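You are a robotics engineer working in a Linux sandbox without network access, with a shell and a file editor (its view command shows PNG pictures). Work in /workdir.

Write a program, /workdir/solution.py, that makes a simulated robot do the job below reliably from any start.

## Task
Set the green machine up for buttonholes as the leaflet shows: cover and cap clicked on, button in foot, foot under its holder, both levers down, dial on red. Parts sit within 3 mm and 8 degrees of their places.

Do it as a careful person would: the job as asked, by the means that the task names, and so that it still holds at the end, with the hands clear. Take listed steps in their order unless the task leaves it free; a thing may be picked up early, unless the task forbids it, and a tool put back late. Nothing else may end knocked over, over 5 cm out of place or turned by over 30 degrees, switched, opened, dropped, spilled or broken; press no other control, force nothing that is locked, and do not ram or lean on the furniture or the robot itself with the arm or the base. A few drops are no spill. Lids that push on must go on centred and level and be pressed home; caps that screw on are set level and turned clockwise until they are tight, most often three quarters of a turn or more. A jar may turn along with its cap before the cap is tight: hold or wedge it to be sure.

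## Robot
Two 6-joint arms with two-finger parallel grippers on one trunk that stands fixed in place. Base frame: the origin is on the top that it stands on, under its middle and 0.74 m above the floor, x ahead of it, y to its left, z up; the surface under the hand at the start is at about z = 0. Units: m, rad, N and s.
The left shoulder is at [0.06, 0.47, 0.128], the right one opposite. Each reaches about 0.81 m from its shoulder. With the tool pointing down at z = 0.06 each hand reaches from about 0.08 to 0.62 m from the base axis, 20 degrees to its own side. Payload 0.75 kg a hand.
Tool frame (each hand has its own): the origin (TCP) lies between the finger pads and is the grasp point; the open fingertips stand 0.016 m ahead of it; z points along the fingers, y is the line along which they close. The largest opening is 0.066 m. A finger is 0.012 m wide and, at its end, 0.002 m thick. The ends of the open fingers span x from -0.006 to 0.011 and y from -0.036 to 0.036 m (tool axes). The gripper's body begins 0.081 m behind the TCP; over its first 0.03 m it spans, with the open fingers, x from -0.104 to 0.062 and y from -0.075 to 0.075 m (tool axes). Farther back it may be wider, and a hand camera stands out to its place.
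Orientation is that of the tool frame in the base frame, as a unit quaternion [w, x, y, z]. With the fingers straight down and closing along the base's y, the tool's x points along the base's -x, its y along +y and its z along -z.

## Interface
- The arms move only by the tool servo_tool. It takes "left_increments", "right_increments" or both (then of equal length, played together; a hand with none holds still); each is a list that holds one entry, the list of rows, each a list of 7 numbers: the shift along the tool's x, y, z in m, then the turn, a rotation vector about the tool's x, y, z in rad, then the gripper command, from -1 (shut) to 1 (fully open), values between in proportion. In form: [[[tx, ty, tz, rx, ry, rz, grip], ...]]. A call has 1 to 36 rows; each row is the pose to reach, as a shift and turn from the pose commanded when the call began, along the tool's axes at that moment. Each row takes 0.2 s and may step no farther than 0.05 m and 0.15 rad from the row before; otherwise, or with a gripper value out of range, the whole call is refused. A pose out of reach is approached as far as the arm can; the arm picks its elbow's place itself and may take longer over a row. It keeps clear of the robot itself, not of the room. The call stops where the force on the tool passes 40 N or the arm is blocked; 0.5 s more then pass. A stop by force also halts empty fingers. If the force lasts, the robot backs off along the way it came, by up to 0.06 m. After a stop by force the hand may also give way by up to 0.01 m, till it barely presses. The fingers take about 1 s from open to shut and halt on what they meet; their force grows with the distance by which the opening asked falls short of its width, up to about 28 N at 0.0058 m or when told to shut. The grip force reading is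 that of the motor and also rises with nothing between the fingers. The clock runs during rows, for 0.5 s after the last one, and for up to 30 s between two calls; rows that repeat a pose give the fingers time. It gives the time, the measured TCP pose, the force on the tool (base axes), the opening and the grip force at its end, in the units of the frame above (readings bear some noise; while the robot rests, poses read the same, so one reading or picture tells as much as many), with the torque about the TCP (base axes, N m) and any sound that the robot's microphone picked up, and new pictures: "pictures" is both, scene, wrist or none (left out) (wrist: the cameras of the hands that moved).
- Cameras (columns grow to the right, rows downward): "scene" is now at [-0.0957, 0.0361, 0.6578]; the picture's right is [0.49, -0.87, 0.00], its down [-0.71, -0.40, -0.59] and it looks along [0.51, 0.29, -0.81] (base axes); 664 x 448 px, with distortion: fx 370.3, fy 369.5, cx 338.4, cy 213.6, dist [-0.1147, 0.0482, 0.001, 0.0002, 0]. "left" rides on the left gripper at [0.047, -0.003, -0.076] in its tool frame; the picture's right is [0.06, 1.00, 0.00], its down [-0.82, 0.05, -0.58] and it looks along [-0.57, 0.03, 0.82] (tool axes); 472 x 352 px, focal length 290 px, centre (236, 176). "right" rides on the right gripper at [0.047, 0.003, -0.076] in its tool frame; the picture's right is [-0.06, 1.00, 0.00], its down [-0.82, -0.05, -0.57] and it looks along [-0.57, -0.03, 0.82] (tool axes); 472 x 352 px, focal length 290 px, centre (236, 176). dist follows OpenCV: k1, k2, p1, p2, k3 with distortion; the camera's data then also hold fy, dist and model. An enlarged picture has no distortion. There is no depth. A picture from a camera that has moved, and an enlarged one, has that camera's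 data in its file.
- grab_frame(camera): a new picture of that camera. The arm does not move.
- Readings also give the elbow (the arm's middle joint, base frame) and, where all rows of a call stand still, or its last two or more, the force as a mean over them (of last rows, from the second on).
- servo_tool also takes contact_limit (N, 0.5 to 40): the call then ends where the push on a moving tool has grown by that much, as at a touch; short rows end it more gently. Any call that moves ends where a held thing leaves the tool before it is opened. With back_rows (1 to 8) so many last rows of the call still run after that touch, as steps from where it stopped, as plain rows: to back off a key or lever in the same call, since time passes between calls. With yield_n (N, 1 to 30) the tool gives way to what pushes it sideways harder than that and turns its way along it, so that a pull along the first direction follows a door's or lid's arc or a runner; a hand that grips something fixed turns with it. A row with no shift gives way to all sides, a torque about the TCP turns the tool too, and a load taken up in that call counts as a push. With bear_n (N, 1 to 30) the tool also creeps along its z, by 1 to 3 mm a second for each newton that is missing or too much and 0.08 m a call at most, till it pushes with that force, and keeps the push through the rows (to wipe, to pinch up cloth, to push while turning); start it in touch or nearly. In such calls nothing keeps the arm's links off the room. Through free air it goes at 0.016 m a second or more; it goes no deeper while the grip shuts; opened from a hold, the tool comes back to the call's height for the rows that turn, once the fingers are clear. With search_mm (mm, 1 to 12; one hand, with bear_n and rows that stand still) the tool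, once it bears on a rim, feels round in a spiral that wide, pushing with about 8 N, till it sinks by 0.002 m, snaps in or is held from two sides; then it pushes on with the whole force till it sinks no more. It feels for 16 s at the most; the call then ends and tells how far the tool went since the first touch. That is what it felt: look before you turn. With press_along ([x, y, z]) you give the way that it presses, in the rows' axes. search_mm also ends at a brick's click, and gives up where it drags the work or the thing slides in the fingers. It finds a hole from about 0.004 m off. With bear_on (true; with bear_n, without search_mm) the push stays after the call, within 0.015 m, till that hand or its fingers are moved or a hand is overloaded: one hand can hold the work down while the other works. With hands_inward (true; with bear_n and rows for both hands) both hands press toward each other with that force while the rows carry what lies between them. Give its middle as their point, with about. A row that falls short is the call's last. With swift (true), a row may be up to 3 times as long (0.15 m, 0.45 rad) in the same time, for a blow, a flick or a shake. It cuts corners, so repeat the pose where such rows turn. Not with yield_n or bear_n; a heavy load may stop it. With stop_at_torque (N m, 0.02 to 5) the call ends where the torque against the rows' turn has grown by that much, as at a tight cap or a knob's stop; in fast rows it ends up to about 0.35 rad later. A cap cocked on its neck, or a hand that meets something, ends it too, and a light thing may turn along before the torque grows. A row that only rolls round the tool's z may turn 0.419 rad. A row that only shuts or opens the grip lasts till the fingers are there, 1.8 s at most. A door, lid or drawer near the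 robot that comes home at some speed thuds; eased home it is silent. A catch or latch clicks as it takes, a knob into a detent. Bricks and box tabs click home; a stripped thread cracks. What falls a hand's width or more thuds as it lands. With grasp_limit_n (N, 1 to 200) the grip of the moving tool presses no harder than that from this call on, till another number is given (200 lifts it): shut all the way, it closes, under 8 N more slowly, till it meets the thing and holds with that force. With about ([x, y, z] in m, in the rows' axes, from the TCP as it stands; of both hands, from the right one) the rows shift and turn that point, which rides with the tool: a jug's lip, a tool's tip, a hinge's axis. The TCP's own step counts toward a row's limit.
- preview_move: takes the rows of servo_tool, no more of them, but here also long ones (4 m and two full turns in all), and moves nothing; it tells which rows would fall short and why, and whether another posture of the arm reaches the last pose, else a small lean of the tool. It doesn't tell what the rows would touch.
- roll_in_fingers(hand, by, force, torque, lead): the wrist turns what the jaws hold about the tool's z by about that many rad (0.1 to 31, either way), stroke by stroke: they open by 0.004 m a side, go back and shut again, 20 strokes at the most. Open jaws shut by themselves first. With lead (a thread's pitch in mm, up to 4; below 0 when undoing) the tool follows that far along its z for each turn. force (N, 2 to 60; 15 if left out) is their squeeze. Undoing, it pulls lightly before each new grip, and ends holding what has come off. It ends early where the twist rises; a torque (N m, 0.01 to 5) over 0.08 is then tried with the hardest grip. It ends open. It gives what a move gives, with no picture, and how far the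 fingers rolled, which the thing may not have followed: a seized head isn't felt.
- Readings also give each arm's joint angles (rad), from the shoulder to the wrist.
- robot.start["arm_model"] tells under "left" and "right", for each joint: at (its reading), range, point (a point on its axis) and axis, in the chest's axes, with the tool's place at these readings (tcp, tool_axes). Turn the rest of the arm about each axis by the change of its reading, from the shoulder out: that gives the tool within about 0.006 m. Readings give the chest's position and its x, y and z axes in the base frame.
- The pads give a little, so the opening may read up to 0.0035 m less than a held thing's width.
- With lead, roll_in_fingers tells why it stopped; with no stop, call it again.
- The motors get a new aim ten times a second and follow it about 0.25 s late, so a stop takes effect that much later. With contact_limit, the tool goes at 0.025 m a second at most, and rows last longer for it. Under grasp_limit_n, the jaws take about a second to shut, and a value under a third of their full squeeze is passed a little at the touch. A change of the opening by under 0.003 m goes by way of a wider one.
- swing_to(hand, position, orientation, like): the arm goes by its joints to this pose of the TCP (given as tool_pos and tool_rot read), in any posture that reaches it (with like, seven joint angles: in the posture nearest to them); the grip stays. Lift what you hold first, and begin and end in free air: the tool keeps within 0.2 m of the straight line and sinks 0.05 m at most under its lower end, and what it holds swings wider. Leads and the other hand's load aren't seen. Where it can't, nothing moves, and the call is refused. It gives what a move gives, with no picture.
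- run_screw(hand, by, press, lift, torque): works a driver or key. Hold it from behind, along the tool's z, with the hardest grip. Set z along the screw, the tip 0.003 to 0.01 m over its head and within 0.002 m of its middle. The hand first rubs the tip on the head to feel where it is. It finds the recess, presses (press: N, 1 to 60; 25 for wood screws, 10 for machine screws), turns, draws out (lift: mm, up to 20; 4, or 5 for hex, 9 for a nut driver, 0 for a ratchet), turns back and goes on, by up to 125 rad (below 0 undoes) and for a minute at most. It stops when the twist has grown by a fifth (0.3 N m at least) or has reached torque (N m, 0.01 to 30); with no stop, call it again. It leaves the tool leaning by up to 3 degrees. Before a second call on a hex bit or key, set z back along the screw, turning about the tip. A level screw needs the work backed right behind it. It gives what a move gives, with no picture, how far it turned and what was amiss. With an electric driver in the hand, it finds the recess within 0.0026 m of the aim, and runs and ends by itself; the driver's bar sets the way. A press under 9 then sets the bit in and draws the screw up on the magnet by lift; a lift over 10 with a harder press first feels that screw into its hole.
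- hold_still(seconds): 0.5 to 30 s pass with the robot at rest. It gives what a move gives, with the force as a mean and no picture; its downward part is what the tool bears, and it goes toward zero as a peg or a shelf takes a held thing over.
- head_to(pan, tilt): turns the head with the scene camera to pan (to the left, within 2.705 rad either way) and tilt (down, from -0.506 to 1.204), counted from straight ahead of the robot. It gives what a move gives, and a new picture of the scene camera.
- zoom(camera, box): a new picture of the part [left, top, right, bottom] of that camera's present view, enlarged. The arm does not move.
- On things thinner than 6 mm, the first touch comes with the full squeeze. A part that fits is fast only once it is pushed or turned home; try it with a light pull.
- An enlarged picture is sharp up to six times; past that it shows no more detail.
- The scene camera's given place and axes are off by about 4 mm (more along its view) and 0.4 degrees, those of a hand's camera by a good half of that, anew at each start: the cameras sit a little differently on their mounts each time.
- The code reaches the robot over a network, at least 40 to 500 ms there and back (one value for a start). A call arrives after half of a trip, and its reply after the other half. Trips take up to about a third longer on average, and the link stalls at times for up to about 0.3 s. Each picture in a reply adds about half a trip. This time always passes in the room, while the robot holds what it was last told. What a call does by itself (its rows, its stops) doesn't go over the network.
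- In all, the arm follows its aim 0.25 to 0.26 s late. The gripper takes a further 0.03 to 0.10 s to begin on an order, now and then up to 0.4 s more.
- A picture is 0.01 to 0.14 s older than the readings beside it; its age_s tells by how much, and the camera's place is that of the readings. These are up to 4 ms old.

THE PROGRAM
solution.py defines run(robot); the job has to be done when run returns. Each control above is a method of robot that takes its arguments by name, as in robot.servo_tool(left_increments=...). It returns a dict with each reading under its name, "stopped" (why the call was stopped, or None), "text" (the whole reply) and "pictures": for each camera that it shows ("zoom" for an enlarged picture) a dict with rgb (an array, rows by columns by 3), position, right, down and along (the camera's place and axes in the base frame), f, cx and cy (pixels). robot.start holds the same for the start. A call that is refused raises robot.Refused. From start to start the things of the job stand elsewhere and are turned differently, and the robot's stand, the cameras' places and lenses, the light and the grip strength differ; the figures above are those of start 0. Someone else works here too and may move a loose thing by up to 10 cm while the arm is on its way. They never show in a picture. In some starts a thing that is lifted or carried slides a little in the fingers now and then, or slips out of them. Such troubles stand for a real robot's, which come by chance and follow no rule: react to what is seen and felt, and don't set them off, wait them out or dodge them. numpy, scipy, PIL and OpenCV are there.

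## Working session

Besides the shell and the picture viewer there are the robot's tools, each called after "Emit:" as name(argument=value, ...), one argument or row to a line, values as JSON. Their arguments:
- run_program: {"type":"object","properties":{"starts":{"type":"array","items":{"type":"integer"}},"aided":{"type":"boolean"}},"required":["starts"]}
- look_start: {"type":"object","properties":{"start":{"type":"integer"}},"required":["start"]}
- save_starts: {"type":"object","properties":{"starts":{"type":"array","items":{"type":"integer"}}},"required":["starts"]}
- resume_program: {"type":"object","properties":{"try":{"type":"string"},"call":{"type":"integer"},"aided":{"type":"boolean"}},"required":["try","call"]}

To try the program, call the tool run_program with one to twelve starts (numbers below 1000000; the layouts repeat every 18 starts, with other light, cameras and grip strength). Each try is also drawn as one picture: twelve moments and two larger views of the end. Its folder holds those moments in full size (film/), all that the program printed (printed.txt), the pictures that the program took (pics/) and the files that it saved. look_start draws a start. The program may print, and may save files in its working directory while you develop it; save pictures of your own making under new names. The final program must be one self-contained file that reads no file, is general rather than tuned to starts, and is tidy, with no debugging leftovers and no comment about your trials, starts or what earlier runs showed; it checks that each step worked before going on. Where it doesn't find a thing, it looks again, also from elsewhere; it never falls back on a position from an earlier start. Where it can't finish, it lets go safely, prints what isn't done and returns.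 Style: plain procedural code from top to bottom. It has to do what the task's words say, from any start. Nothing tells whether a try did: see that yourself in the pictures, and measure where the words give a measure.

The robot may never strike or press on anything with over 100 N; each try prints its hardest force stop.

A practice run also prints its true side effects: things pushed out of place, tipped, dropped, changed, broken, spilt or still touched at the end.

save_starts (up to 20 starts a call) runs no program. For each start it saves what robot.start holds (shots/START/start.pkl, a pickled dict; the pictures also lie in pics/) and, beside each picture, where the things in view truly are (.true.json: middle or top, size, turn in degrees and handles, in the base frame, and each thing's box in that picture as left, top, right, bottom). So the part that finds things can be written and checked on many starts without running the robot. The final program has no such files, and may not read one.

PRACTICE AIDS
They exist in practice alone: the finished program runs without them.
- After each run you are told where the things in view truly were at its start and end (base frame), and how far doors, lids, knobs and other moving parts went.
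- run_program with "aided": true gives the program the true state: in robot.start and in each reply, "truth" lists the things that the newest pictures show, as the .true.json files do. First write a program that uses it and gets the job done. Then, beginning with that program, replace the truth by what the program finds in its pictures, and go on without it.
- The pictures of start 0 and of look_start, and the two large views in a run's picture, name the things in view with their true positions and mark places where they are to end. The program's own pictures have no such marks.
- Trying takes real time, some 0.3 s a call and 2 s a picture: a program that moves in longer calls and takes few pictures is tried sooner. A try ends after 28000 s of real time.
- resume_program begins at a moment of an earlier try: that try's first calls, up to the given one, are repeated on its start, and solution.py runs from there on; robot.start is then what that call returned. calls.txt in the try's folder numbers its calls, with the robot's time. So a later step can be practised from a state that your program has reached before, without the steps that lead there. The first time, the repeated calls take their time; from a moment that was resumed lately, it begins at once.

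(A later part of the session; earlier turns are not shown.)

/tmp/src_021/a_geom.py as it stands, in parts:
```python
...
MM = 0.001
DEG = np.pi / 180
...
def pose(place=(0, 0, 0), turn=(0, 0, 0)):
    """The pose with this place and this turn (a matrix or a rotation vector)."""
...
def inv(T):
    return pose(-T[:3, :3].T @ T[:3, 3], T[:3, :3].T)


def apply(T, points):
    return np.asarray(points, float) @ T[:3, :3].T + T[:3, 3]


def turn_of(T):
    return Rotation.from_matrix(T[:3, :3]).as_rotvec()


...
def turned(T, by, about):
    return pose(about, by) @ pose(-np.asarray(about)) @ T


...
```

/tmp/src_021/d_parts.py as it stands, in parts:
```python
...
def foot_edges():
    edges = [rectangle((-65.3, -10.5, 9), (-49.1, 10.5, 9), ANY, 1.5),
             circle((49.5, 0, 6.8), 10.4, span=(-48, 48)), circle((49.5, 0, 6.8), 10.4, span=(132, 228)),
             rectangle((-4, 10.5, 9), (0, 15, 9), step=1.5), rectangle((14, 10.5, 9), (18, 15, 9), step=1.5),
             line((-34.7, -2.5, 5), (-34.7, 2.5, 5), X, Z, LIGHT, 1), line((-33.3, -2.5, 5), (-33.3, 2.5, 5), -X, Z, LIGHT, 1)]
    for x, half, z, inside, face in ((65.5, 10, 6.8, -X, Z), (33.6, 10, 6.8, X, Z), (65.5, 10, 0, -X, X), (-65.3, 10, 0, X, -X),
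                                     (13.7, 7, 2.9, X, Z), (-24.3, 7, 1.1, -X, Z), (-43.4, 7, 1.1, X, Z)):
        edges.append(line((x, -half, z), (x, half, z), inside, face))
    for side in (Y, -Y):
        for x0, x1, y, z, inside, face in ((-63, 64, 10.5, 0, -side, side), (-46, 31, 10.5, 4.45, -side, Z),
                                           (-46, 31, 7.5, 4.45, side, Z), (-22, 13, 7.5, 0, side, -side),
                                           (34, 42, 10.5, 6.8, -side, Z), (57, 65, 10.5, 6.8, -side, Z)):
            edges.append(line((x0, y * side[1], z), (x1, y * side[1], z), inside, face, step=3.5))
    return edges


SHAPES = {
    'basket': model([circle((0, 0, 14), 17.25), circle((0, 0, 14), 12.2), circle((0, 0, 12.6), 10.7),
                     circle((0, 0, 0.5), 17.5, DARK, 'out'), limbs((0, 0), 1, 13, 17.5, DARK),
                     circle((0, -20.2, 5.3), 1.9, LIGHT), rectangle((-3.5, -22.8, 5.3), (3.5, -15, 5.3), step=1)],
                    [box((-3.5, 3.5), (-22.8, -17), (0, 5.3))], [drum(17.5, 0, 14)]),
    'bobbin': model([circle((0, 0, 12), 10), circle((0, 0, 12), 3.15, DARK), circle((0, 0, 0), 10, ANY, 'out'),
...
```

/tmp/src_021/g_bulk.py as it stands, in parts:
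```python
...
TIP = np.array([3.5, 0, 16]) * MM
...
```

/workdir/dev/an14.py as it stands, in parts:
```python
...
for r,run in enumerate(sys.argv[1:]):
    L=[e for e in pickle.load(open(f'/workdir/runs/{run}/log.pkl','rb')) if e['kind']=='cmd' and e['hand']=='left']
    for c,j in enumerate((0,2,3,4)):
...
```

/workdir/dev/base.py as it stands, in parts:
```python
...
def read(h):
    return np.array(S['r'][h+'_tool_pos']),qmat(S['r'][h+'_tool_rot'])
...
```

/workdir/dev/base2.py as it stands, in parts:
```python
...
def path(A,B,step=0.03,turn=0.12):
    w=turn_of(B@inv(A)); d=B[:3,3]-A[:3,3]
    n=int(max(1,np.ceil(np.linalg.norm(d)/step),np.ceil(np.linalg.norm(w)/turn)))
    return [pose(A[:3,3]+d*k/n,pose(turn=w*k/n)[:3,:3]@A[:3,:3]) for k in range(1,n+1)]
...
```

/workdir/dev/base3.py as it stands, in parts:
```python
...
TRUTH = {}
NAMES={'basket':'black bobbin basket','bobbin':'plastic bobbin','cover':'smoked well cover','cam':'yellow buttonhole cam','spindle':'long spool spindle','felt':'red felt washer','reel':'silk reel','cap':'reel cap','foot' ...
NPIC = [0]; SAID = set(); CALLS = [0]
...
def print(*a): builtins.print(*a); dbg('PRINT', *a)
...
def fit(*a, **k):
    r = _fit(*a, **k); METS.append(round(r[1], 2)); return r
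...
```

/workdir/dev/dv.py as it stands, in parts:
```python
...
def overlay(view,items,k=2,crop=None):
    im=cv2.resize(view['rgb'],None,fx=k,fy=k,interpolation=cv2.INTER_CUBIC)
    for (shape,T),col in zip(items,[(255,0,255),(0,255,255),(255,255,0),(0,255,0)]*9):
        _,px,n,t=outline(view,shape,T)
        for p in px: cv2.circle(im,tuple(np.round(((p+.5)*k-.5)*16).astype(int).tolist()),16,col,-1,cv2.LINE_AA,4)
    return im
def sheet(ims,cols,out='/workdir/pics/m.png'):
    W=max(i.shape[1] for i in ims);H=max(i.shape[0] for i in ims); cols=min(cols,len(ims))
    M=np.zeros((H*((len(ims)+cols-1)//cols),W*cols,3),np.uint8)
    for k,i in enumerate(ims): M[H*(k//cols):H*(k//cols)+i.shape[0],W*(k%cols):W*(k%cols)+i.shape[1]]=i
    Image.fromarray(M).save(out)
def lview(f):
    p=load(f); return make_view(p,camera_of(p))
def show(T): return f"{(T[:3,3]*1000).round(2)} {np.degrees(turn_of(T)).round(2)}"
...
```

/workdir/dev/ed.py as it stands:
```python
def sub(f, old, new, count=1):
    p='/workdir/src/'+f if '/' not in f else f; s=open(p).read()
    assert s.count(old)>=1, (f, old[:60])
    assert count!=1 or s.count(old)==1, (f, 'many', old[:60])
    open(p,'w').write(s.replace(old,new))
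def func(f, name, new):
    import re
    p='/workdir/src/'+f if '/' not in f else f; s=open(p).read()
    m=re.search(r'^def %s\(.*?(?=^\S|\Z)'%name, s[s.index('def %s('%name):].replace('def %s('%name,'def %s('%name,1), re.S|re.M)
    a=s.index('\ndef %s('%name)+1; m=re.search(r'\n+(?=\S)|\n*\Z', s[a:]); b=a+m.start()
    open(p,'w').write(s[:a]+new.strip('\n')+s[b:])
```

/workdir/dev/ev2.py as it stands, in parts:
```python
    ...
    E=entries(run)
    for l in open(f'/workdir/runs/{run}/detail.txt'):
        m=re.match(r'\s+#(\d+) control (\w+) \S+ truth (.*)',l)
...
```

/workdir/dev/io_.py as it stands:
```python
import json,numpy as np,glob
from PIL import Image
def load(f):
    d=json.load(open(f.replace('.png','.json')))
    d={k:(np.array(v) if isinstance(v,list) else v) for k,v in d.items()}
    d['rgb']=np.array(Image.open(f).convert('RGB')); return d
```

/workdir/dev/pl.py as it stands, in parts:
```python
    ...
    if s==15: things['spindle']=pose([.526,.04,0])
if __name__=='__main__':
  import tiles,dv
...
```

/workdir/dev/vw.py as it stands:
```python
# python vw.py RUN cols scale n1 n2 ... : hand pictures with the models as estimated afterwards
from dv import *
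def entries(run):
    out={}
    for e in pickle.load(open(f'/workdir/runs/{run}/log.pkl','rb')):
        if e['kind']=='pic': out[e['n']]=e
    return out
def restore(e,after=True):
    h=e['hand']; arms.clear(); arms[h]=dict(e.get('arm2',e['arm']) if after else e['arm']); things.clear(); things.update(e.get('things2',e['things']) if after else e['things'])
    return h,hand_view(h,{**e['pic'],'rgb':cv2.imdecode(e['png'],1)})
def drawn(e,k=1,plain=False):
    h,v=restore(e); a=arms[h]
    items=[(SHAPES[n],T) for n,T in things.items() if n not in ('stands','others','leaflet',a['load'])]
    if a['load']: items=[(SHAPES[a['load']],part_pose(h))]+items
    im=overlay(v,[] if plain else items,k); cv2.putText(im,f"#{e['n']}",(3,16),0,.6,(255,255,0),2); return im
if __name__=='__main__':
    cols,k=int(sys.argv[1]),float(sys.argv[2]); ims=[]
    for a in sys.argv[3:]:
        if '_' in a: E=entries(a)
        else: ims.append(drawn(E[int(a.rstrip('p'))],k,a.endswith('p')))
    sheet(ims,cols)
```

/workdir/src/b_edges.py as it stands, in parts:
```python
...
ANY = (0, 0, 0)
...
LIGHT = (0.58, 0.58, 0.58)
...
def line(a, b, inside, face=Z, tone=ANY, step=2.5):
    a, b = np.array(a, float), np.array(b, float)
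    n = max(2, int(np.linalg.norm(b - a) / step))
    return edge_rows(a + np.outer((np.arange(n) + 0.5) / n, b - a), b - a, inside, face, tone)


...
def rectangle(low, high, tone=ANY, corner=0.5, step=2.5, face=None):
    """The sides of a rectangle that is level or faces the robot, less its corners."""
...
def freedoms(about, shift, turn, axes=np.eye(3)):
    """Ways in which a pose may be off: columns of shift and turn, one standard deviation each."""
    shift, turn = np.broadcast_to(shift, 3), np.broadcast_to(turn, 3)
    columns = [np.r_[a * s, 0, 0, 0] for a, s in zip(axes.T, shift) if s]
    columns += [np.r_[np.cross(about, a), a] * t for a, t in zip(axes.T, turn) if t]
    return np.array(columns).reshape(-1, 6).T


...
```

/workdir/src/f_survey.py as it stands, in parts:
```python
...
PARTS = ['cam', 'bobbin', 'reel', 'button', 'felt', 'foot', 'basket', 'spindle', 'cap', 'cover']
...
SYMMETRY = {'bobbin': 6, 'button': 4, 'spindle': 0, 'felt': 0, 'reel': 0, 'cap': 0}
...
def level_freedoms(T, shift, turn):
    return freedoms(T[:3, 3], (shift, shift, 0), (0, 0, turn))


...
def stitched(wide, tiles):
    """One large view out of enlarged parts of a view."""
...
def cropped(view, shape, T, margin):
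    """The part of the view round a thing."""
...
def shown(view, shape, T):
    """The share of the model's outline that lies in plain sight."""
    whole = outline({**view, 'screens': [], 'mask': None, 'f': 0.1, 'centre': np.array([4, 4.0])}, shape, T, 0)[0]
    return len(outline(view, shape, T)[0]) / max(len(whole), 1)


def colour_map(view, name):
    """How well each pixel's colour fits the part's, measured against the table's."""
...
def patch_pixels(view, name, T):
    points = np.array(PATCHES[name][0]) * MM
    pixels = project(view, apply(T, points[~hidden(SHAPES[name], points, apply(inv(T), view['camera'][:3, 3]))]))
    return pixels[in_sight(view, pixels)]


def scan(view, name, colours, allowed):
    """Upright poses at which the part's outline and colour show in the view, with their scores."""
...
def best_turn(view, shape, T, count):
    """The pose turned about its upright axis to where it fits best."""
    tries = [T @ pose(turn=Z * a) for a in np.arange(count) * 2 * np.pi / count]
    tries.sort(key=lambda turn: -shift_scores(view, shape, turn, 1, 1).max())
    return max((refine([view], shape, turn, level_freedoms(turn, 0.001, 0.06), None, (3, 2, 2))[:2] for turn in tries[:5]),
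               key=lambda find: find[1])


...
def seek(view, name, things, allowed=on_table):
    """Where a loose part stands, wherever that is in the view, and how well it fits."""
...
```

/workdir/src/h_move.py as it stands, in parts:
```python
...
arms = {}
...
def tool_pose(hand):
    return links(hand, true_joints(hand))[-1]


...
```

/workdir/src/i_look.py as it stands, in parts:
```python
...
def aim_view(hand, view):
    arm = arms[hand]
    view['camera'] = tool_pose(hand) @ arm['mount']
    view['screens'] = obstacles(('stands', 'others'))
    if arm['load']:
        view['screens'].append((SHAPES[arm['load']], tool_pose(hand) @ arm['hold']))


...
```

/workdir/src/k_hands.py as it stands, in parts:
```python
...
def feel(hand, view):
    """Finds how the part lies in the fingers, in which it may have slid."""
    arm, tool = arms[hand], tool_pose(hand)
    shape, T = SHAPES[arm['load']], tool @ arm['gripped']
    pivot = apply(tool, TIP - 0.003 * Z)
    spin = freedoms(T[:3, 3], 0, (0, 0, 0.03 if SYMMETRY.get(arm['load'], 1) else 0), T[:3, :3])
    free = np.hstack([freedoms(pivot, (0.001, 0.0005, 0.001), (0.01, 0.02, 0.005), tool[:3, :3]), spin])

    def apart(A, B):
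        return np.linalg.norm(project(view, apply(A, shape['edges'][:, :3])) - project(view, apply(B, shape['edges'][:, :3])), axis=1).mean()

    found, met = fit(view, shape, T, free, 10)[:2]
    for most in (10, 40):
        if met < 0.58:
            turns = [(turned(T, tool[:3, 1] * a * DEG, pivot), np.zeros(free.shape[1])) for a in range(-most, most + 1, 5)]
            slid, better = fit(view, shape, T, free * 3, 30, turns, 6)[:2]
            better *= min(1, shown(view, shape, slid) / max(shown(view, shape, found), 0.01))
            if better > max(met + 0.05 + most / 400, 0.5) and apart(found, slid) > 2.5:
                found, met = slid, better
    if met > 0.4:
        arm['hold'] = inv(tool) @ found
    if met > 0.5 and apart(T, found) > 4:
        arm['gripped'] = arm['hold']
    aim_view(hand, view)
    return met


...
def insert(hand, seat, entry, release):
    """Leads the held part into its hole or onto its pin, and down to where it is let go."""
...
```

```bash
cd /workdir; ls runs/028_start10/pics | head -30; ls runs/028_start10/pics | wc -l; cat runs/028_start10/pics/00[2-3]*.json | head -c 900; cat dev/dv.py | head -60; cat dev/ev3.py | head -40
```

```text
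000_left.json
000_left.png
000_right.json
000_right.png
000_scene.json
000_scene.png
001_scene.json
001_scene.png
002_zoom.json
002_zoom.png
004_zoom.json
004_zoom.png
005_zoom.json
005_zoom.png
006_zoom.json
006_zoom.png
007_zoom.json
007_zoom.png
011_right.json
011_right.png
015_right.json
015_right.png
021_left.json
021_left.png
025_left.json
025_left.png
028_scene.json
028_scene.png
029_zoom.json
029_zoom.png
422
{"position": [-0.0955, 0.0312, 0.6553], "right": [0.4351, -0.9004, 0.0], "down": [-0.7472, -0.361, -0.558], "along": [0.5025, 0.2428, -0.8298], "f": 888.7, "cx": -12.8, "cy": 353.3, "age_s": 0.038}import sys,glob,os,pickle,json; sys.path.insert(0,'/workdir/dev')
from io_ import load
from PIL import Image
import numpy as np
np.set_printoptions(suppress=True,precision=3,linewidth=160)
for f in sorted(glob.glob('/workdir/src/[a-y]_*.py')): exec(compile(open(f).read(),f,'exec'))
def overlay(view,items,k=2,crop=None):
    im=cv2.resize(view['rgb'],None,fx=k,fy=k,interpolation=cv2.INTER_CUBIC)
    for (shape,T),col in zip(items,[(255,0,255),(0,255,255),(255,255,0),(0,255,0)]*9):
        _,px,n,t=outline(view,shape,T)
        for p in px: cv2.circle(im,tuple(np.round(((p+.5)*k-.5)*16).astype(int).tolist()),16,col,-1,cv2.LINE_AA,4)
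    return im
def sheet(ims,cols,out='/workdir/pics/m.png'):
    W=max(i.shape[1] for i in ims);H=max(i.shape[0] for i in ims); cols=min(cols,len(ims))
    M=np.zeros((H*((len(ims)+cols-1)//cols),W*cols,3),np.uint8)
    for k,i in enumerate(ims): M[H*(k//cols):H*(k//cols)+i.shape[0],W*(k%cols):W*(k%cols)+i.shape[1]]=i
    Image.fromarray(M).save(out)
def lview(f):
    p=load(f); return make_view(p,camera_of(p))
def show(T): return f"{(T[:3,3]*1000).round(2)} {np.degrees(turn_of(T)).round(2)}"
def ortho(v,ax,val,r0,r1,k=8,T=np.eye(4),grid=10):
    """plane axis=val (mm); horizontal range r0 of the first other axis, vertical r1 (upwards)"""
    o=[i for i in range(3) if i!=ax]
    a=np.arange(r0[0],r0[1],np.sign(r0[1]-r0[0])/k); b=np.arange(r1[1],r1[0],-np.sign(r1[1]-r1[0])/k)
    P=np.zeros((len(b),len(a),3)); P[...,ax]=val; P[...,o[0]]=a[None]; P[...,o[1]]=b[:,None]
    px=project(v,apply(T,P/1000)).astype(np.float32)
    im=cv2.remap(v['rgb'],px[...,0],px[...,1],cv2.INTER_CUBIC)
    im=np.clip(im*(170/np.percentile(im,90)),0,255).astype(np.uint8); g=im.copy()
    for t in range(-1000,1000,grid):
        if min(r0)<t<max(r0): c=int(abs(t-r0[0])*k); cv2.line(g,(c,0),(c,9999),(0,0,255)); cv2.putText(im,str(t),(c+1,12),0,.4,(255,255,0));cv2.putText(g,str(t),(c+1,12),0,.4,(255,255,0))
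        if min(r1)<t<max(r1): c=int(abs(r1[1]-t)*k); cv2.line(g,(0,c),(9999,c),(0,0,255)); cv2.putText(im,str(t),(1,c-1),0,.4,(255,255,0));cv2.putText(g,str(t),(1,c-1),0,.4,(255,255,0))
    return cv2.addWeighted(im,.65,g,.35,0)
# local fit of the parts in the scene view: true place against empty places
from tiles import *
import inspect
for s in map(int,sys.argv[1:]):
    e=pickle.load(open(f'/workdir/runs/009_start{s}/log.pkl','rb'))[0]
    vs=[make_view(p,camera_of(p)) for p in e['pics']]; view=stitched(vs[0],vs[1:])
    things.clear(); things['machine']=seek_fixture(vs[0],'machine',(0.2,0.46),(-0.1,0.21))[0]
    find_parts(view,PARTS); out=[]; rng=np.random.default_rng(0)
    for n in PARTS:
        if n not in things: continue
        def met(T):
            part={**cropped(view,SHAPES[n],T,30),'screens':[(SHAPES[o],P) for o,P in things.items() if o!=n]}
            return fit(part,SHAPES[n],T,level_freedoms(T,0.004,0.03),12,tries=2)[1]
        fs=[]
        while len(fs)<8:
            T=shifted(things[n],np.r_[rng.uniform(-.1,.1,2),0])
            if room_for(moved_balls(T,part_balls(n)),[(SHAPES[o],P) for o,P in things.items()],-1).min()>.005 and shown(view,SHAPES[n],T)>.9: fs.append(met(T))
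        out.append(f'{n} {met(shifted(things[n],(.002,-.002,0))):.2f}/{max(fs):.2f}')
    print(s,' '.join(out),flush=True)
```

```bash
cd /workdir/dev; cat > sc1.py <<'E'
# python sc1.py RUN name [k] : the k-th survey view of a run, seek scores
from dv import *
def surveys(run):
    fs=sorted(glob.glob(f'/workdir/runs/{run}/pics/*.png'),key=lambda f:int(os.path.basename(f).split('_')[0])); out=[]
    for f in fs[3:]:
        if f.endswith('scene.png'): out.append([f])
        elif f.endswith('zoom.png'): out[-1].append(f)
    return [o for o in out if len(o)>=5]
def sview(fs):
    vs=[lview(f) for f in fs]; return stitched(vs[0],vs[1:])
if __name__=='__main__':
    run,name=sys.argv[1:3]; L=pickle.load(open(f'/workdir/runs/{run}/log.pkl','rb')); th=next(e for e in L if e['kind']=='step')['things']
    th={k:v for k,v in th.items() if k not in('stands','others')}; ims=[]
    for fs in surveys(run)[:int(sys.argv[3])]:
        v=sview(fs); T,m=seek(v,name,th); print(os.path.basename(fs[0]),round(m,2),T is not None and show(T))
        if T is not None:
            c=cropped(v,SHAPES[name],T,40); ims.append(overlay(c,[(SHAPES[name],T)],2)); print(colour_map(v,name)[tuple(np.round(patch_pixels(v,name,T)).astype(int).T[::-1])], shown({**c,'screens':[(SHAPES[o],P) for o,P in th.items() if o!=name]},SHAPES[name],T))
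    sheet(ims,4)
E
python3 sc1.py 028_start10 cover 8
```

```text
001_scene.png 0.8 [ 99.29 183.92   0.  ] [ 0.    0.   81.96]
[1.    0.999 1.    1.   ] 1.0
028_scene.png 0.52 [443.65 418.11   0.  ] [  0.     0.   -74.39]
[0.96  0.967 0.966 0.961] 1.0
114_scene.png 0.51 [443.77 418.11   0.  ] [  0.     0.   -74.36]
[0.966 0.968 0.966 0.97 ] 1.0
168_scene.png 0.51 [443.68 418.07   0.  ] [  0.     0.   -74.32]
[0.958 0.966 0.969 0.968] 1.0
188_scene.png 0.51 [443.52 418.05   0.  ] [  0.     0.   -74.31]
[0.954 0.962 0.969 0.964] 1.0
222_scene.png 0.53 [443.6  418.11   0.  ] [  0.     0.   -74.64]
[0.962 0.967 0.965 0.964] 1.0
241_scene.png 0.74 [ 99.26 183.86   0.  ] [ 0.  0. 82.]
[1. 1. 1. 1.] 1.0
314_scene.png 0.52 [443.63 418.12   0.  ] [  0.     0.   -74.35]
[0.967 0.971 0.972 0.972] 1.0
```

View /workdir/pics/m.png

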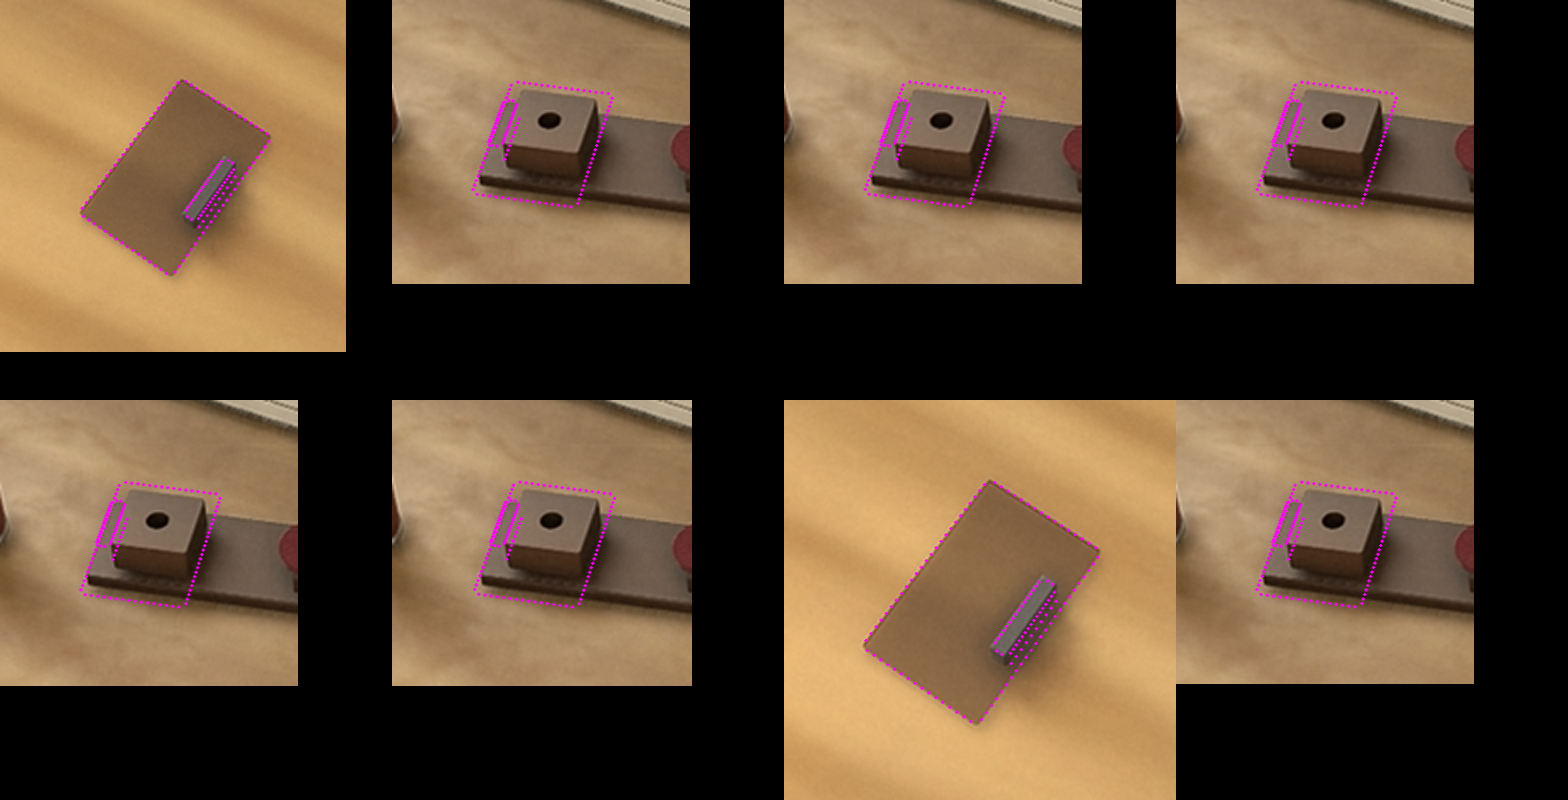

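```bash
cd /workdir/dev; grep -n gone ../runs/028_*/detail.txt | cut -c1-200; cat > /tmp/q.py <<'E'
import sys; sys.path.insert(0,'/workdir/dev')
from sc1 import *
S=surveys('028_start10'); ims=[]
T=pose((.0993,.1839,0),Z*82*DEG)
for k in (0,1,2,6):
    v=sview(S[k]); c=cropped(v,SHAPES['cover'],T,60); ims.append(overlay(c,[(SHAPES['cover'],T)],1.5)); print(v['f'],v['rgb'].shape,fit(c,SHAPES['cover'],T,level_freedoms(T,.004,.03),12,tries=2)[1], [ (os.path.basename(f),lview(f)['f'],lview(f)['rgb'].shape[:2]) for f in S[k]])
sheet(ims,4)
E
python3 /tmp/q.py
```

```text
../runs/028_start17/detail.txt:37:  gone cap [0.16] truth [335.6 494.6] z0 yaw-66 tilt0
../runs/028_start2/detail.txt:61:  gone reel [0.13] truth [286.1 189.9] z0 yaw-68 tilt0
888.7 (776, 1211, 3) 0.7979888836674113 [('001_scene.png', 283.4, (448, 664)), ('002_zoom.png', 888.7, (447, 664)), ('004_zoom.png', 1105.3, (447, 664)), ('005_zoom.png', 1099.9, (447, 664)), ('006_zoom.png', 1121.1, (447, 664)), ('007_zoom.png', 1109.6, (447, 664))]
1105.3 (922, 1143, 3) 0.7560805201730516 [('028_scene.png', 283.4, (448, 664)), ('029_zoom.png', 1105.3, (447, 664)), ('030_zoom.png', 1099.9, (447, 664)), ('031_zoom.png', 1121.1, (447, 664)), ('032_zoom.png', 1109.6, (447, 664))]
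1105.3 (922, 1143, 3) 0.7638175552039397 [('114_scene.png', 283.4, (448, 664)), ('115_zoom.png', 1105.3, (447, 664)), ('116_zoom.png', 1099.9, (447, 664)), ('117_zoom.png', 1121.1, (447, 664)), ('118_zoom.png', 1109.6, (447, 664))]
1105.3 (922, 1143, 3) 0.7433019077548741 [('241_scene.png', 283.4, (448, 664)), ('242_zoom.png', 1105.3, (447, 664)), ('243_zoom.png', 1099.9, (447, 664)), ('244_zoom.png', 1121.1, (447, 664)), ('245_zoom.png', 1109.6, (447, 664))]
```

View /workdir/pics/m.png

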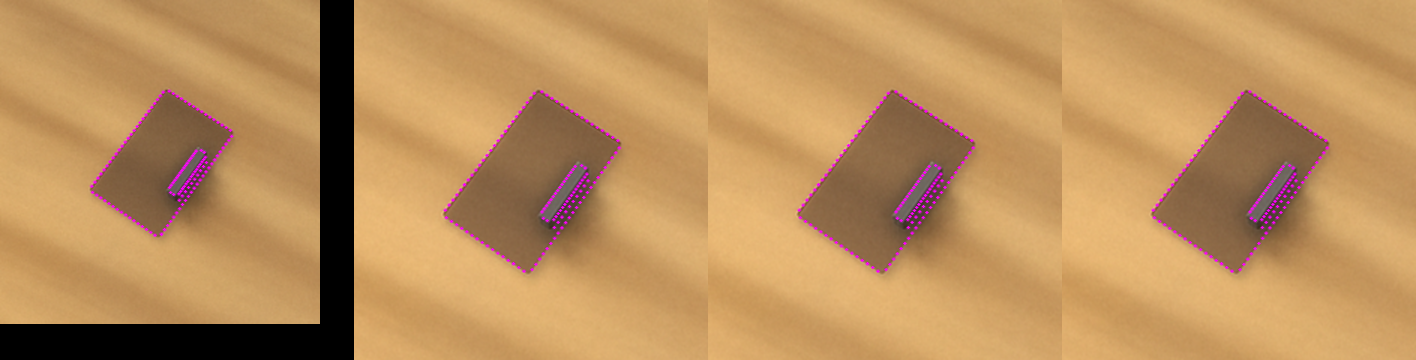

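```bash
cd /workdir/dev; cat > sc2.py <<'E'
# rank of the true place among the scan's finds
from sc1 import *
import time
def cases(run,ks=(1,)):
    L=pickle.load(open(f'/workdir/runs/{run}/log.pkl','rb')); st=next(e for e in L if e['kind']=='step'); th={k:v for k,v in st['things'].items() if k not in('stands','others')}
    txt=open(f'/workdir/runs/{run}/detail.txt').read()
    tr={}
    for e in L:
        if e['kind']=='pic':
            for k,t in e['truth'].items(): tr.setdefault(k,t)
    for k in ks: yield sview(surveys(run)[k]),th,tr
NAMES={'basket':'black bobbin basket','bobbin':'plastic bobbin','cover':'smoked well cover','cam':'yellow buttonhole cam','spindle':'long spool spindle','felt':'red felt washer','reel':'silk reel','cap':'reel cap','foot':'grey sliding foot','button':'coat button'}
if __name__=='__main__':
  names=sys.argv[1].split(',')
  for s in sys.argv[2:]:
    for v,th,tr in cases(f'028_start{s}'):
        out=[]
        for n in names:
            t0=time.time(); c=np.array(tr[NAMES[n]]['centre'][:2]); f=scan(v,n,colour_map(v,n),on_table)
            ok=[np.linalg.norm(T[:2,3]-c)<0.016 for _,T in f]
            r=ok.index(True) if any(ok) else -1
            t1=time.time(); T,m=seek(v,n,th)
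            out.append(f"{n} r{r} {f[r][0]:.2f}/{next(s for (s,_),o in zip(f,ok) if not o):.2f} m{m:.2f}{'' if T is not None and np.linalg.norm(T[:2,3]-c)<0.016 else ' WRONG'} {t1-t0:.0f}s")
        print(s,' | '.join(out),flush=True)
E
(python3 sc2.py cover,foot 1 2 3 4 6 7 > /tmp/a.txt &  python3 sc2.py cover,foot 8 10 11 12 13 17 > /tmp/b.txt; wait); cat /tmp/a.txt /tmp/b.txt
```

```text
1 cover r2 0.77/0.86 m0.73 3s | foot r0 0.80/0.62 m0.84 8s
2 cover r0 0.89/0.88 m0.70 2s | foot r0 0.71/0.59 m0.82 8s
3 cover r2 0.77/0.89 m0.84 2s | foot r0 0.71/0.53 m0.83 6s
4 cover r0 0.80/0.78 m0.73 3s | foot r0 0.74/0.65 m0.77 6s
6 cover r1 0.83/0.90 m0.82 3s | foot r0 0.78/0.57 m0.81 7s
7 cover r4 0.70/0.95 m0.91 3s | foot r0 0.77/0.61 m0.82 8s
8 cover r3 0.75/0.86 m0.87 3s | foot r0 0.64/0.61 m0.88 6s
10 cover r0 0.86/0.79 m0.52 WRONG 2s | foot r0 0.76/0.70 m0.82 6s
11 cover r3 0.76/0.91 m0.86 2s | foot r0 0.69/0.63 m0.89 5s
12 cover r3 0.78/0.89 m0.74 3s | foot r0 0.80/0.64 m0.85 5s
13 cover r3 0.71/0.84 m0.81 3s | foot r0 0.66/0.52 m0.89 7s
17 cover r2 0.78/0.88 m0.82 3s | foot r0 0.67/0.63 m0.79 8s
```

```bash
cd /workdir/dev; cat > /tmp/q.py <<'E'
import sys; sys.path.insert(0,'/workdir/dev')
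from sc2 import *
v,th,tr=next(cases('028_start10')); n='cover'; shape=SHAPES[n]
f=scan(v,n,colour_map(v,n),on_table)
for s,T in f[:14]:
    part=cropped(v,shape,T,30); F,m=fit(part,shape,T,level_freedoms(T,.005,.08),10,tries=2)[:2]; G,m2=best_turn(part,shape,F,2)
    print(round(s,2),show(T),'->',show(F),round(m,2),show(G),round(m2,2))
E
python3 /tmp/q.py
```

```text
0.86 [ 99.47 184.53   0.  ] [ 0.   0.  82.5] -> [ 99.26 183.87   0.  ] [ 0.  0. 82.] 0.76 [ 99.28 183.84   0.  ] [ -0.    -0.   -97.97] 0.76
0.79 [404.62  87.63   0.  ] [  0.   0. 180.] -> [404.59  81.96   0.  ] [  -0.     -0.   -179.67] 0.67 [404.59  81.95   0.  ] [  -0.     -0.   -179.66] 0.67
0.76 [404.56  75.34   0.  ] [  0.   0. 180.] -> [404.59  81.94   0.  ] [  -0.     -0.   -179.66] 0.67 [404.59  81.95   0.  ] [  -0.     -0.   -179.66] 0.67
0.72 [406.28  75.92   0.  ] [  -0.    -0.  -172.5] -> [404.59  81.93   0.  ] [  -0.     -0.   -179.51] 0.67 [404.59  81.95   0.  ] [  -0.     -0.   -179.66] 0.67
0.71 [600.86 195.16   0.  ] [  -0.    -0.  -172.5] -> [602.37 190.71   0.  ] [  -0.     -0.   -176.05] 0.52 [602.24 190.64   0.  ] [  -0.     -0.   -176.79] 0.54
0.7 [405.01  78.55   0.  ] [  0.    0.  172.5] -> [404.59  81.94   0.  ] [  -0.     -0.   -179.82] 0.67 [404.58  81.95   0.  ] [  -0.     -0.   -179.66] 0.67
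0.69 [600.86 195.16   0.  ] [  0.   0. 180.] -> [601.8  195.05   0.  ] [  -0.     -0.   -178.45] 0.58 [601.78 195.05   0.  ] [  -0.     -0.   -178.33] 0.57
0.68 [405.06  90.87   0.  ] [  0.    0.  172.5] -> [404.56  81.97   0.  ] [  -0.     -0.   -179.82] 0.66 [404.58  81.95   0.  ] [  -0.     -0.   -179.67] 0.67
0.68 [406.34  88.23   0.  ] [  -0.    -0.  -172.5] -> [404.6   81.95   0.  ] [  -0.     -0.   -179.52] 0.67 [404.59  81.95   0.  ] [  -0.     -0.   -179.66] 0.67
0.68 [522.46  -4.32   0.  ] [0. 0. 0.] -> [519.89  -3.29   0.  ] [0.   0.   0.48] 0.44 [519.88  -3.34   0.  ] [0.   0.   0.49] 0.43
0.67 [521.79  -2.94   0.  ] [0.  0.  7.5] -> [524.55  -2.04   0.  ] [0.   0.   6.55] 0.42 [524.57  -2.04   0.  ] [0.   0.   6.46] 0.42
0.66 [ 98.35 183.92   0.  ] [ 0.  0. 90.] -> [ 99.26 183.87   0.  ] [ 0.    0.   82.06] 0.76 [ 99.28 183.84   0.  ] [ -0.    -0.   -97.97] 0.76
0.66 [442.19 421.25   0.  ] [  0.    0.  112.5] -> [443.29 419.03   0.  ] [  0.     0.   107.72] 0.42 [443.65 418.11   0.  ] [  0.     0.   -74.39] 0.53
0.65 [ 99.47 184.53   0.  ] [ 0.  0. 75.] -> [ 99.26 183.87   0.  ] [ 0.    0.   81.95] 0.76 [ 99.28 183.84   0.  ] [ -0.    -0.   -97.97] 0.76
```

```bash
cd /workdir; for s in 1 2 4 6 8 10 12 13; do grep -h "seat foot" runs/028_start$s/detail.txt | grep -o "seat \[.*\] truth" | tr '\n' ' '; awk '/== button/,/== trip/' runs/028_start$s/detail.txt | grep "sight foot" | tail -1 | cut -c1-150;  awk '/== button/,/== trip/' runs/028_start$s/detail.txt | grep "seat button" | tail -1 | cut -c1-170; done; awk '/== lifter/,0' runs/028_start3/detail.txt | head -24 | cut -c1-200
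```

```text
seat [370.2  35.3  72.4] truth   #100 sight foot 0.77 tool [ 0.1  0.  -0.2] 0.0 at [369.8  36.3  72.4] 1 truth [370.4  37.3] z72 yaw1 tilt0
  #100 seat button mets [0.7, 0.77, 0.73] [-0.3 -0.2  0. ] [ 0.  -0.   0.5] seat [419.3  36.9  75.3] truth [420.4  36.3] z75 yaw-127 tilt0
seat [376.9  31.9  72.4] truth   #103 sight foot 0.77 tool [-0.   0.  -0.3] 0.0 at [376.5  32.2  72.4] 0 truth [377.1  33.9] z72 yaw0 tilt1
  #103 seat button mets [0.71, 0.77, 0.72] [ 0.   0.1 -0. ] [-0.1 -0.   0.5] seat [426.   32.3  75.3] truth [426.1  31.9] z75 yaw-133 tilt1
seat [432.6  79.7  72.4] truth   #103 sight foot 0.82 tool [ 0.1  0.  -0.2] 0.0 at [432.3  80.4  72.4] 1 truth [432.8  81.7] z72 yaw1 tilt0
  #103 seat button mets [0.66, 0.82, 0.67] [-0.2 -0.2 -0.1] [-0.   0.  -0.5] seat [481.7  81.4  75.3] truth [482.8  80.7] z75 yaw-134 tilt0
seat [376.3  27.5  72.4] truth   #88 sight foot 0.76 tool [ 0.   0.  -0.2] 0.0 at [376.   27.3  72.4] 0 truth [376.5  28.4] z72 yaw0 tilt0
  #88 seat button mets [0.68, 0.76, 0.78] [-0.5  0.1  0. ] [ 0.  -0.   0.7] seat [425.5  27.5  75.3] truth [425.5  26.4] z75 yaw-122 tilt0
seat [372.   26.6  72.4] truth   #98 sight foot 0.79 tool [ 0.  -0.   0.1] 0.0 at [371.6  26.2  72.4] -0 truth [372.2  27.8] z72 yaw0 tilt0
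  #98 seat button mets [0.69, 0.79, 0.67] [ 0.4 -0.6 -0. ] [0.1 0.  0.1] seat [421.1  25.8  75.3] truth [421.2  24.8] z75 yaw-135 tilt0
seat [426.3  78.7  72.4] truth   #132 sight foot 0.81 tool [-0.1  0.1 -0.6] 0.1 at [425.7  79.5  72.4] 1 truth [426.5  80.2] z72 yaw0 tilt1
  #132 seat button mets [0.79, 0.81, 0.75] [ 0.6  0.  -0. ] [ 0.   0.1 -0.5] seat [475.2  80.3  75.3] truth [475.5  78.2] z75 yaw-133 tilt1
seat [382.2  32.5  72.4] truth   #109 sight foot 0.78 tool [ 0.  -0.  -0.3] 0.1 at [381.5  33.3  72.4] 0 truth [381.4  34.9] z72 yaw0 tilt0
  #109 seat button mets [0.68, 0.78, 0.68] [ 0.   0.  -0.1] [ 0.1  0.  -0.5] seat [431.   33.7  75.3] truth [431.4  33.9] z75 yaw-137 tilt0
seat [373.1  34.6  72.4] truth   #104 sight foot 0.87 tool [ 0.1  0.2 -0.1] 0.0 at [372.7  34.3  72.4] -0 truth [373.3  35.7] z72 yaw0 tilt0
  #104 seat button mets [0.87, 0.66] [ 0.4  0.4 -0.2] [0.  0.  0.8] seat [422.2  34.3  75.3] truth [422.3  34.7] z75 yaw141 tilt0
== lifter call 664
  #104 sight machine 0.69 tool [-1.8  0.5 -1. ] 0.3 
  #104 control lifter 0.003 truth 0.0
  #105 sight machine 0.63 tool [-0.4  0.8 -0.3] 0.3 
  #105 control lifter 0.707 truth 39.4
  #106 sight machine 0.73 tool [0.3 0.1 0.3] 0.1 
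  #106 control lifter 0.71 truth 39.4
    ! 1328.3 heard: pop
    ! 1333.9 heard: snap
  #107 sight machine 0.73 tool [-0.2  0.  -0.6] 0.1 
  #107 control lifter 0.789 truth 39.6
  #108 sight machine 0.73 tool [0.1 0.1 0.4] 0.1 
  #108 control lifter 0.709 truth 39.6
    ! 1349.6 stops so far: 1, the hardest at 40 N | stopped in row 26 (right hand): the force on the tool passed its limit at 40 N (the readings are from after the stop); the commanded pose is now the
  #109 sight machine 0.71 tool [-0.1 -0.  -0.1] 0.0 
  #109 control lifter 0.706 truth 39.3
  #110 sight machine 0.81 tool [ 0.4 -0.1  0.2] 0.1 
  #110 control lifter 0.706 truth 39.3
    ! 1370.5 stops so far: 2, the hardest at 40 N | stopped in row 26 (right hand): the force on the tool passed its limit at 40 N (the readings are from after the stop); the commanded pose is now the
  #111 sight machine 0.72 tool [-0.5 -0.  -0.4] 0.1 
  #111 control lifter 0.704 truth 39.4
PRINT lifter: the lifter did not reach its end
  #112 sight machine 0.80 tool [0.2 0.1 0.3] 0.0 
  #112 control lifter 0.707 truth 39.4
```

```bash
cd /workdir/dev; cat > ev4.py <<'E'
# python ev4.py PARTS RUNS... : feel against the truth
from vw import *
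from sc2 import NAMES
MID={'basket':(0,-2.65,7),'bobbin':(0,0,6),'cover':(0,0,5.5),'cam':(0,0,7.5),'spindle':(0,0,45),'felt':(0,0,2),'reel':(0,0,27),'cap':(0,0,7.5),'foot':(0,2.25,4.5),'button':(0,0,2.5)}
names=sys.argv[1].split(','); names=list(MID) if names==['all'] else names
errs={n:[] for n in names}
for run in sys.argv[2:]:
    L=pickle.load(open(f'/workdir/runs/{run}/log.pkl','rb')); offs=next(e for e in L if e['kind']=='step')['offs']; keep=None
    for e in L:
        if e['kind']!='pic' or e['arm']['load'] not in names or 'arm2' not in e: continue
        h,v=restore(e); a=arms[h]; n=a['load']; old=a['hold']
        if keep is None or not np.array_equal(keep[0],e['arm']['pick']['grasp']): keep=[e['arm']['pick']['grasp'],e['arm']['gripped'],e['arm']['hold']]
        a['gripped'],a['hold']=keep[1:]; aim_view(h,v); m=feel(h,v); keep[1:]=a['gripped'],a['hold']
        t=e['truth'][NAMES[n]]; near=not np.array_equal(e['arm']['off'],e['arm2']['off']); out=[]
        for hold in (old,a['hold']):
            P=tool_pose(h)@hold; d=(apply(P,np.array(MID[n])*MM)[:2]+offs-t['centre'][:2])*1000; tilt=np.degrees(np.arccos(min(1,P[2,2])))-t['tilt']; out.append(np.r_[d,tilt])
        if near: errs[n].append(np.r_[out[0],out[1]])
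        if any(abs(o[2])>4 or near and np.hypot(*o[:2])>2.3 for o in out): print(run,e['n'],n,'near' if near else '',f'{m:.2f}',out[0].round(1),out[1].round(1),flush=True)
for n,v in errs.items():
    if v: print(n,len(v),'mean',np.mean(v,0).round(2),'sd',np.std(v,0).round(2))
E
python3 - <<'E'
from ed import *
sub('k_hands.py','for most in (10, 40):','for most in (0, 10, 40):')
sub('d_parts.py',"rectangle((-65.3, -10.5, 9), (-49.1, 10.5, 9), ANY, 1.5),","rectangle((-65.3, -10.5, 9), (-49.1, 10.5, 9), ANY, 1.5, 1.2),")
sub('d_parts.py',"X, Z, LIGHT, 1), line((-33.3, -2.5, 5), (-33.3, 2.5, 5), -X, Z, LIGHT, 1)]","X, Z, LIGHT), line((-33.3, -2.5, 5), (-33.3, 2.5, 5), -X, Z, LIGHT)]")
E
R1="028_start1 028_start2 028_start3 028_start4 028_start6 028_start7"; R2="028_start8 028_start10 028_start11 028_start12 028_start13 028_start17"
time (python3 ev4.py all $R1 > /tmp/a.txt & python3 ev4.py all $R2 > /tmp/b.txt; wait); cat /tmp/a.txt /tmp/b.txt
```

```text
028_start2 91 foot near 0.69 [-1.9 -0.2  0.2] [-2.4 -0.9  5.2]
028_start2 92 foot near 0.76 [-1.1  0.2 -0.5] [-2.4 -0.4 10.9]
028_start3 20 bobbin near 0.76 [ 1.2  0.2 13.3] [ 1.2  0.2 13.3]
028_start3 21 bobbin near 0.79 [  0.1   0.8 -11.5] [  0.1   0.8 -11.5]
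028_start3 22 bobbin near 0.82 [  1.    0.8 -11.2] [  1.    0.8 -11.2]
028_start3 23 bobbin near 0.78 [ 0.5  0.9 -9.3] [ 0.5  0.9 -9.3]
028_start3 24 bobbin  0.66 [-0.1  0.1 -7. ] [-0.1  0.1 -7. ]
028_start3 101 foot near 0.63 [-3.4  0.5  0. ] [-0.1  0.1  0.7]
028_start3 102 foot near 0.58 [-3.6  1.   0.2] [-0.3  0.8  1. ]
028_start4 14 bobbin near 0.90 [1.3 1.  8.7] [1.3 1.  8.7]
028_start4 15 bobbin  0.82 [-2.3  1.2 -9.5] [-2.3  1.2 -9.5]
028_start6 73 foot near 0.77 [-2.4  0.8 -0.3] [-2.5  0.8 -0.3]
028_start6 75 foot near 0.65 [-2.2  0.5 -0.1] [-2.3  0.5 -0.1]
basket 12 mean [-0.09  0.44 -2.   -0.09  0.44 -2.  ] sd [0.22 0.27 1.47 0.22 0.27 1.47]
bobbin 18 mean [ 0.12  0.74 -0.73  0.12  0.74 -0.73] sd [0.53 0.26 5.73 0.53 0.26 5.73]
cover 12 mean [0.11 0.58 0.23 0.11 0.58 0.23] sd [0.55 0.47 0.54 0.55 0.47 0.54]
cam 10 mean [ 0.06  0.61 -0.09  0.06  0.61 -0.09] sd [0.62 0.37 0.45 0.62 0.37 0.45]
spindle 10 mean [ 0.06  0.65 -0.    0.06  0.65 -0.  ] sd [0.56 0.36 0.62 0.56 0.36 0.62]
felt 13 mean [-0.03  0.86 -0.38 -0.03  0.86 -0.38] sd [0.49 0.33 0.61 0.49 0.33 0.61]
reel 11 mean [-0.59  1.17 -0.19 -0.59  1.17 -0.19] sd [0.82 0.35 0.66 0.82 0.35 0.66]
cap 11 mean [-0.24  1.04 -0.22 -0.24  1.04 -0.22] sd [0.88 0.48 0.46 0.88 0.48 0.46]
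foot 22 mean [-1.63  0.38 -0.03 -1.24  0.32  0.78] sd [0.95 0.35 0.54 0.8  0.44 2.5 ]
button 14 mean [-0.16  0.3  -0.45 -0.16  0.3  -0.45] sd [0.33 0.31 0.44 0.33 0.31 0.44]
028_start8 68 cap  0.72 [1.9 2.3 8. ] [1.9 2.3 8. ]
028_start8 69 cap  0.57 [-1.6 -1.  -6.2] [-1.6 -1.  -6.2]
028_start10 81 spindle near 0.62 [ 1.5  0.1 -0.5] [ 2.2 -0.8  1.5]
028_start10 113 cap near 0.74 [1.9 2.5 0.3] [1.9 2.5 0.3]
028_start10 114 cap near 0.74 [ 1.8  1.6 -0.5] [ 1.8  1.6 -0.5]
028_start10 119 foot near 0.74 [-2.8  1.4 -0.8] [-2.8  1.4 -0.8]
028_start12 59 felt  0.73 [-0.8 -0.8 25.6] [-0.8 -0.8 25.6]
028_start13 81 cap near 0.74 [-2.   1.4  0.4] [-2.   1.4  0.4]
028_start13 92 foot near 0.60 [-1.7  1.   4.6] [-1.3  0.7 -0.8]
028_start13 93 foot near 0.62 [-1.2  1.4 -5.5] [-2.   0.9 -1.1]
028_start13 99 button  0.58 [ 0.7  3.3 10.3] [ 0.6  3.  -0.2]
028_start13 100 button near 0.79 [ -0.1   0.9 -11.5] [ 0.   1.1 -1.1]
028_start13 101 button near 0.78 [  0.3   1.  -11.5] [ 0.5  1.2 -1.7]
028_start13 102 button near 0.77 [ -0.6   1.  -11.3] [-0.5  1.2 -1.4]
028_start13 103 button near 0.79 [  0.2   0.7 -11.5] [ 0.4  0.9 -1.1]
028_start17 46 felt  0.69 [-0.   0.4 -5.7] [-0.   0.4 -5.7]
028_start17 47 felt  0.71 [-0.   2.3 -4.8] [-0.   2.3 -4.8]
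028_start17 89 foot near 0.72 [-1.9  1.  -0.1] [-2.2  1.  -0.5]
028_start17 90 foot near 0.63 [-2.6  1.4 -0.6] [-2.6  1.3 -0.6]
028_start17 91 foot near 0.65 [-2.7  1.1  0.7] [-2.7  1.1  0.7]
basket 12 mean [-0.18  0.63 -0.27 -0.18  0.63 -0.27] sd [0.31 0.28 0.54 0.31 0.28 0.54]
bobbin 12 mean [-0.2   0.62 -0.2  -0.2   0.62 -0.2 ] sd [0.23 0.29 0.38 0.23 0.29 0.38]
cover 13 mean [-0.14  0.54  0.11 -0.14  0.54  0.11] sd [0.5  0.38 0.95 0.5  0.38 0.95]
cam 10 mean [-0.05  0.52  0.12 -0.05  0.52  0.12] sd [0.4  0.5  0.53 0.4  0.5  0.53]
spindle 12 mean [-0.2   0.65  0.06 -0.06  0.52  0.44] sd [1.01 0.29 0.63 1.25 0.54 0.72]
felt 12 mean [-0.57  0.93 -0.46 -0.57  0.93 -0.46] sd [0.93 0.3  0.4  0.93 0.3  0.4 ]
reel 12 mean [-0.4   1.13 -0.29 -0.4   1.13 -0.29] sd [0.78 0.45 0.69 0.78 0.45 0.69]
cap 12 mean [-0.34  0.9   0.14 -0.34  0.9   0.14] sd [1.12 1.01 0.51 1.12 1.01 0.51]
foot 24 mean [-1.19  0.62 -0.12 -1.17  0.64 -0.15] sd [0.89 0.63 1.54 0.94 0.51 0.51]
button 15 mean [-0.2   0.38 -3.18 -0.16  0.44 -0.48] sd [0.42 0.46 5.01 0.44 0.53 0.72]
real	1m38.932s
user	3m12.285s
sys	0m1.881s
```

```bash
cd /workdir/dev; cat > ev5.py <<'E'
# python ev5.py RUN n n ... : feel's stages, drawn
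from vw import *
ims=[]
for arg in sys.argv[1:]:
    if '_' in arg: E=entries(arg); continue
    e=E[int(arg)]; h,v=restore(e); a=arms[h]; a['gripped'],a['hold']=e['arm']['gripped'],e['arm']['hold']; aim_view(h,v)
    tool=tool_pose(h); shape,T=SHAPES[a['load']],tool@a['gripped']; pivot=apply(tool,TIP-0.003*Z)
    spin=freedoms(T[:3,3],0,(0,0,0.03 if SYMMETRY.get(a['load'],1) else 0),T[:3,:3])
    free=np.hstack([freedoms(pivot,(0.001,0.0005,0.001),(0.01,0.02,0.005),tool[:3,:3]),spin])
    F,m=fit(v,shape,T,free,10)[:2]; out=[f'{arg} {a["load"]} base {m:.2f} |']; best=(0,None)
    for ang in range(-30,31,5):
        G,m2=fit(v,shape,T,free*3,30,[(turned(T,tool[:3,1]*ang*DEG,pivot),np.zeros(free.shape[1]))],3)[:2]; out.append(f'{np.degrees(turn_of(G@inv(T))@tool[:3,1]):.0f}:{m2:.2f}'); best=max(best,(m2,G),key=lambda f:f[0])
    print(*out)
    c=cropped(v,shape,T,15); k=300/max(c['rgb'].shape[:2])
    ims+= [overlay(c,[(shape,F)],k),overlay(c,[(shape,best[1])],k)]
sheet(ims,6)
E
python3 ev5.py 028_start3 19 20 028_start4 13 14 028_start8 68 028_start12 59 028_start13 99 028_start2 91 028_start17 46
```

```text
19 bobbin base 0.60 | -27:0.46 -23:0.51 -20:0.57 -14:0.70 -9:0.75 -4:0.77 1:0.80 5:0.81 10:0.81 15:0.81 20:0.81 25:0.80 29:0.77
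20 bobbin base 0.57 | -30:0.37 -23:0.47 -17:0.61 -13:0.68 -9:0.74 -4:0.74 0:0.76 5:0.75 10:0.76 15:0.76 20:0.76 25:0.76 30:0.70
13 bobbin base 0.58 | -29:0.34 -24:0.46 -19:0.51 -12:0.77 -8:0.83 -4:0.86 0:0.86 5:0.86 10:0.85 15:0.84 20:0.83 24:0.80 28:0.74
14 bobbin base 0.57 | -28:0.41 -25:0.46 -17:0.60 -12:0.77 -8:0.84 -4:0.88 1:0.89 5:0.90 10:0.90 15:0.90 19:0.90 24:0.85 27:0.82
68 cap base 0.57 | -27:0.51 -23:0.51 -20:0.56 -16:0.52 -8:0.72 -3:0.65 -1:0.64 2:0.65 9:0.44 15:0.45 20:0.46 25:0.44 30:0.44
59 felt base 0.49 | -29:0.70 -25:0.73 -21:0.72 -16:0.69 -9:0.67 -4:0.70 1:0.70 4:0.70 8:0.66 13:0.67 17:0.60 23:0.46 29:0.36
99 button base 0.17 | -30:0.32 -24:0.48 -18:0.52 -14:0.58 -9:0.61 -4:0.56 1:0.58 7:0.65 11:0.68 15:0.69 19:0.68 24:0.62 29:0.53
91 foot base 0.57 | -28:0.54 -21:0.62 -17:0.66 -14:0.65 -8:0.71 -7:0.70 1:0.58 6:0.71 11:0.78 14:0.72 20:0.71 23:0.72 28:0.67
46 felt base 0.69 | -30:0.71 -25:0.79 -20:0.78 -15:0.77 -10:0.75 -6:0.73 -2:0.73 3:0.68 6:0.65 12:0.52 19:0.53 24:0.47 30:0.47
```

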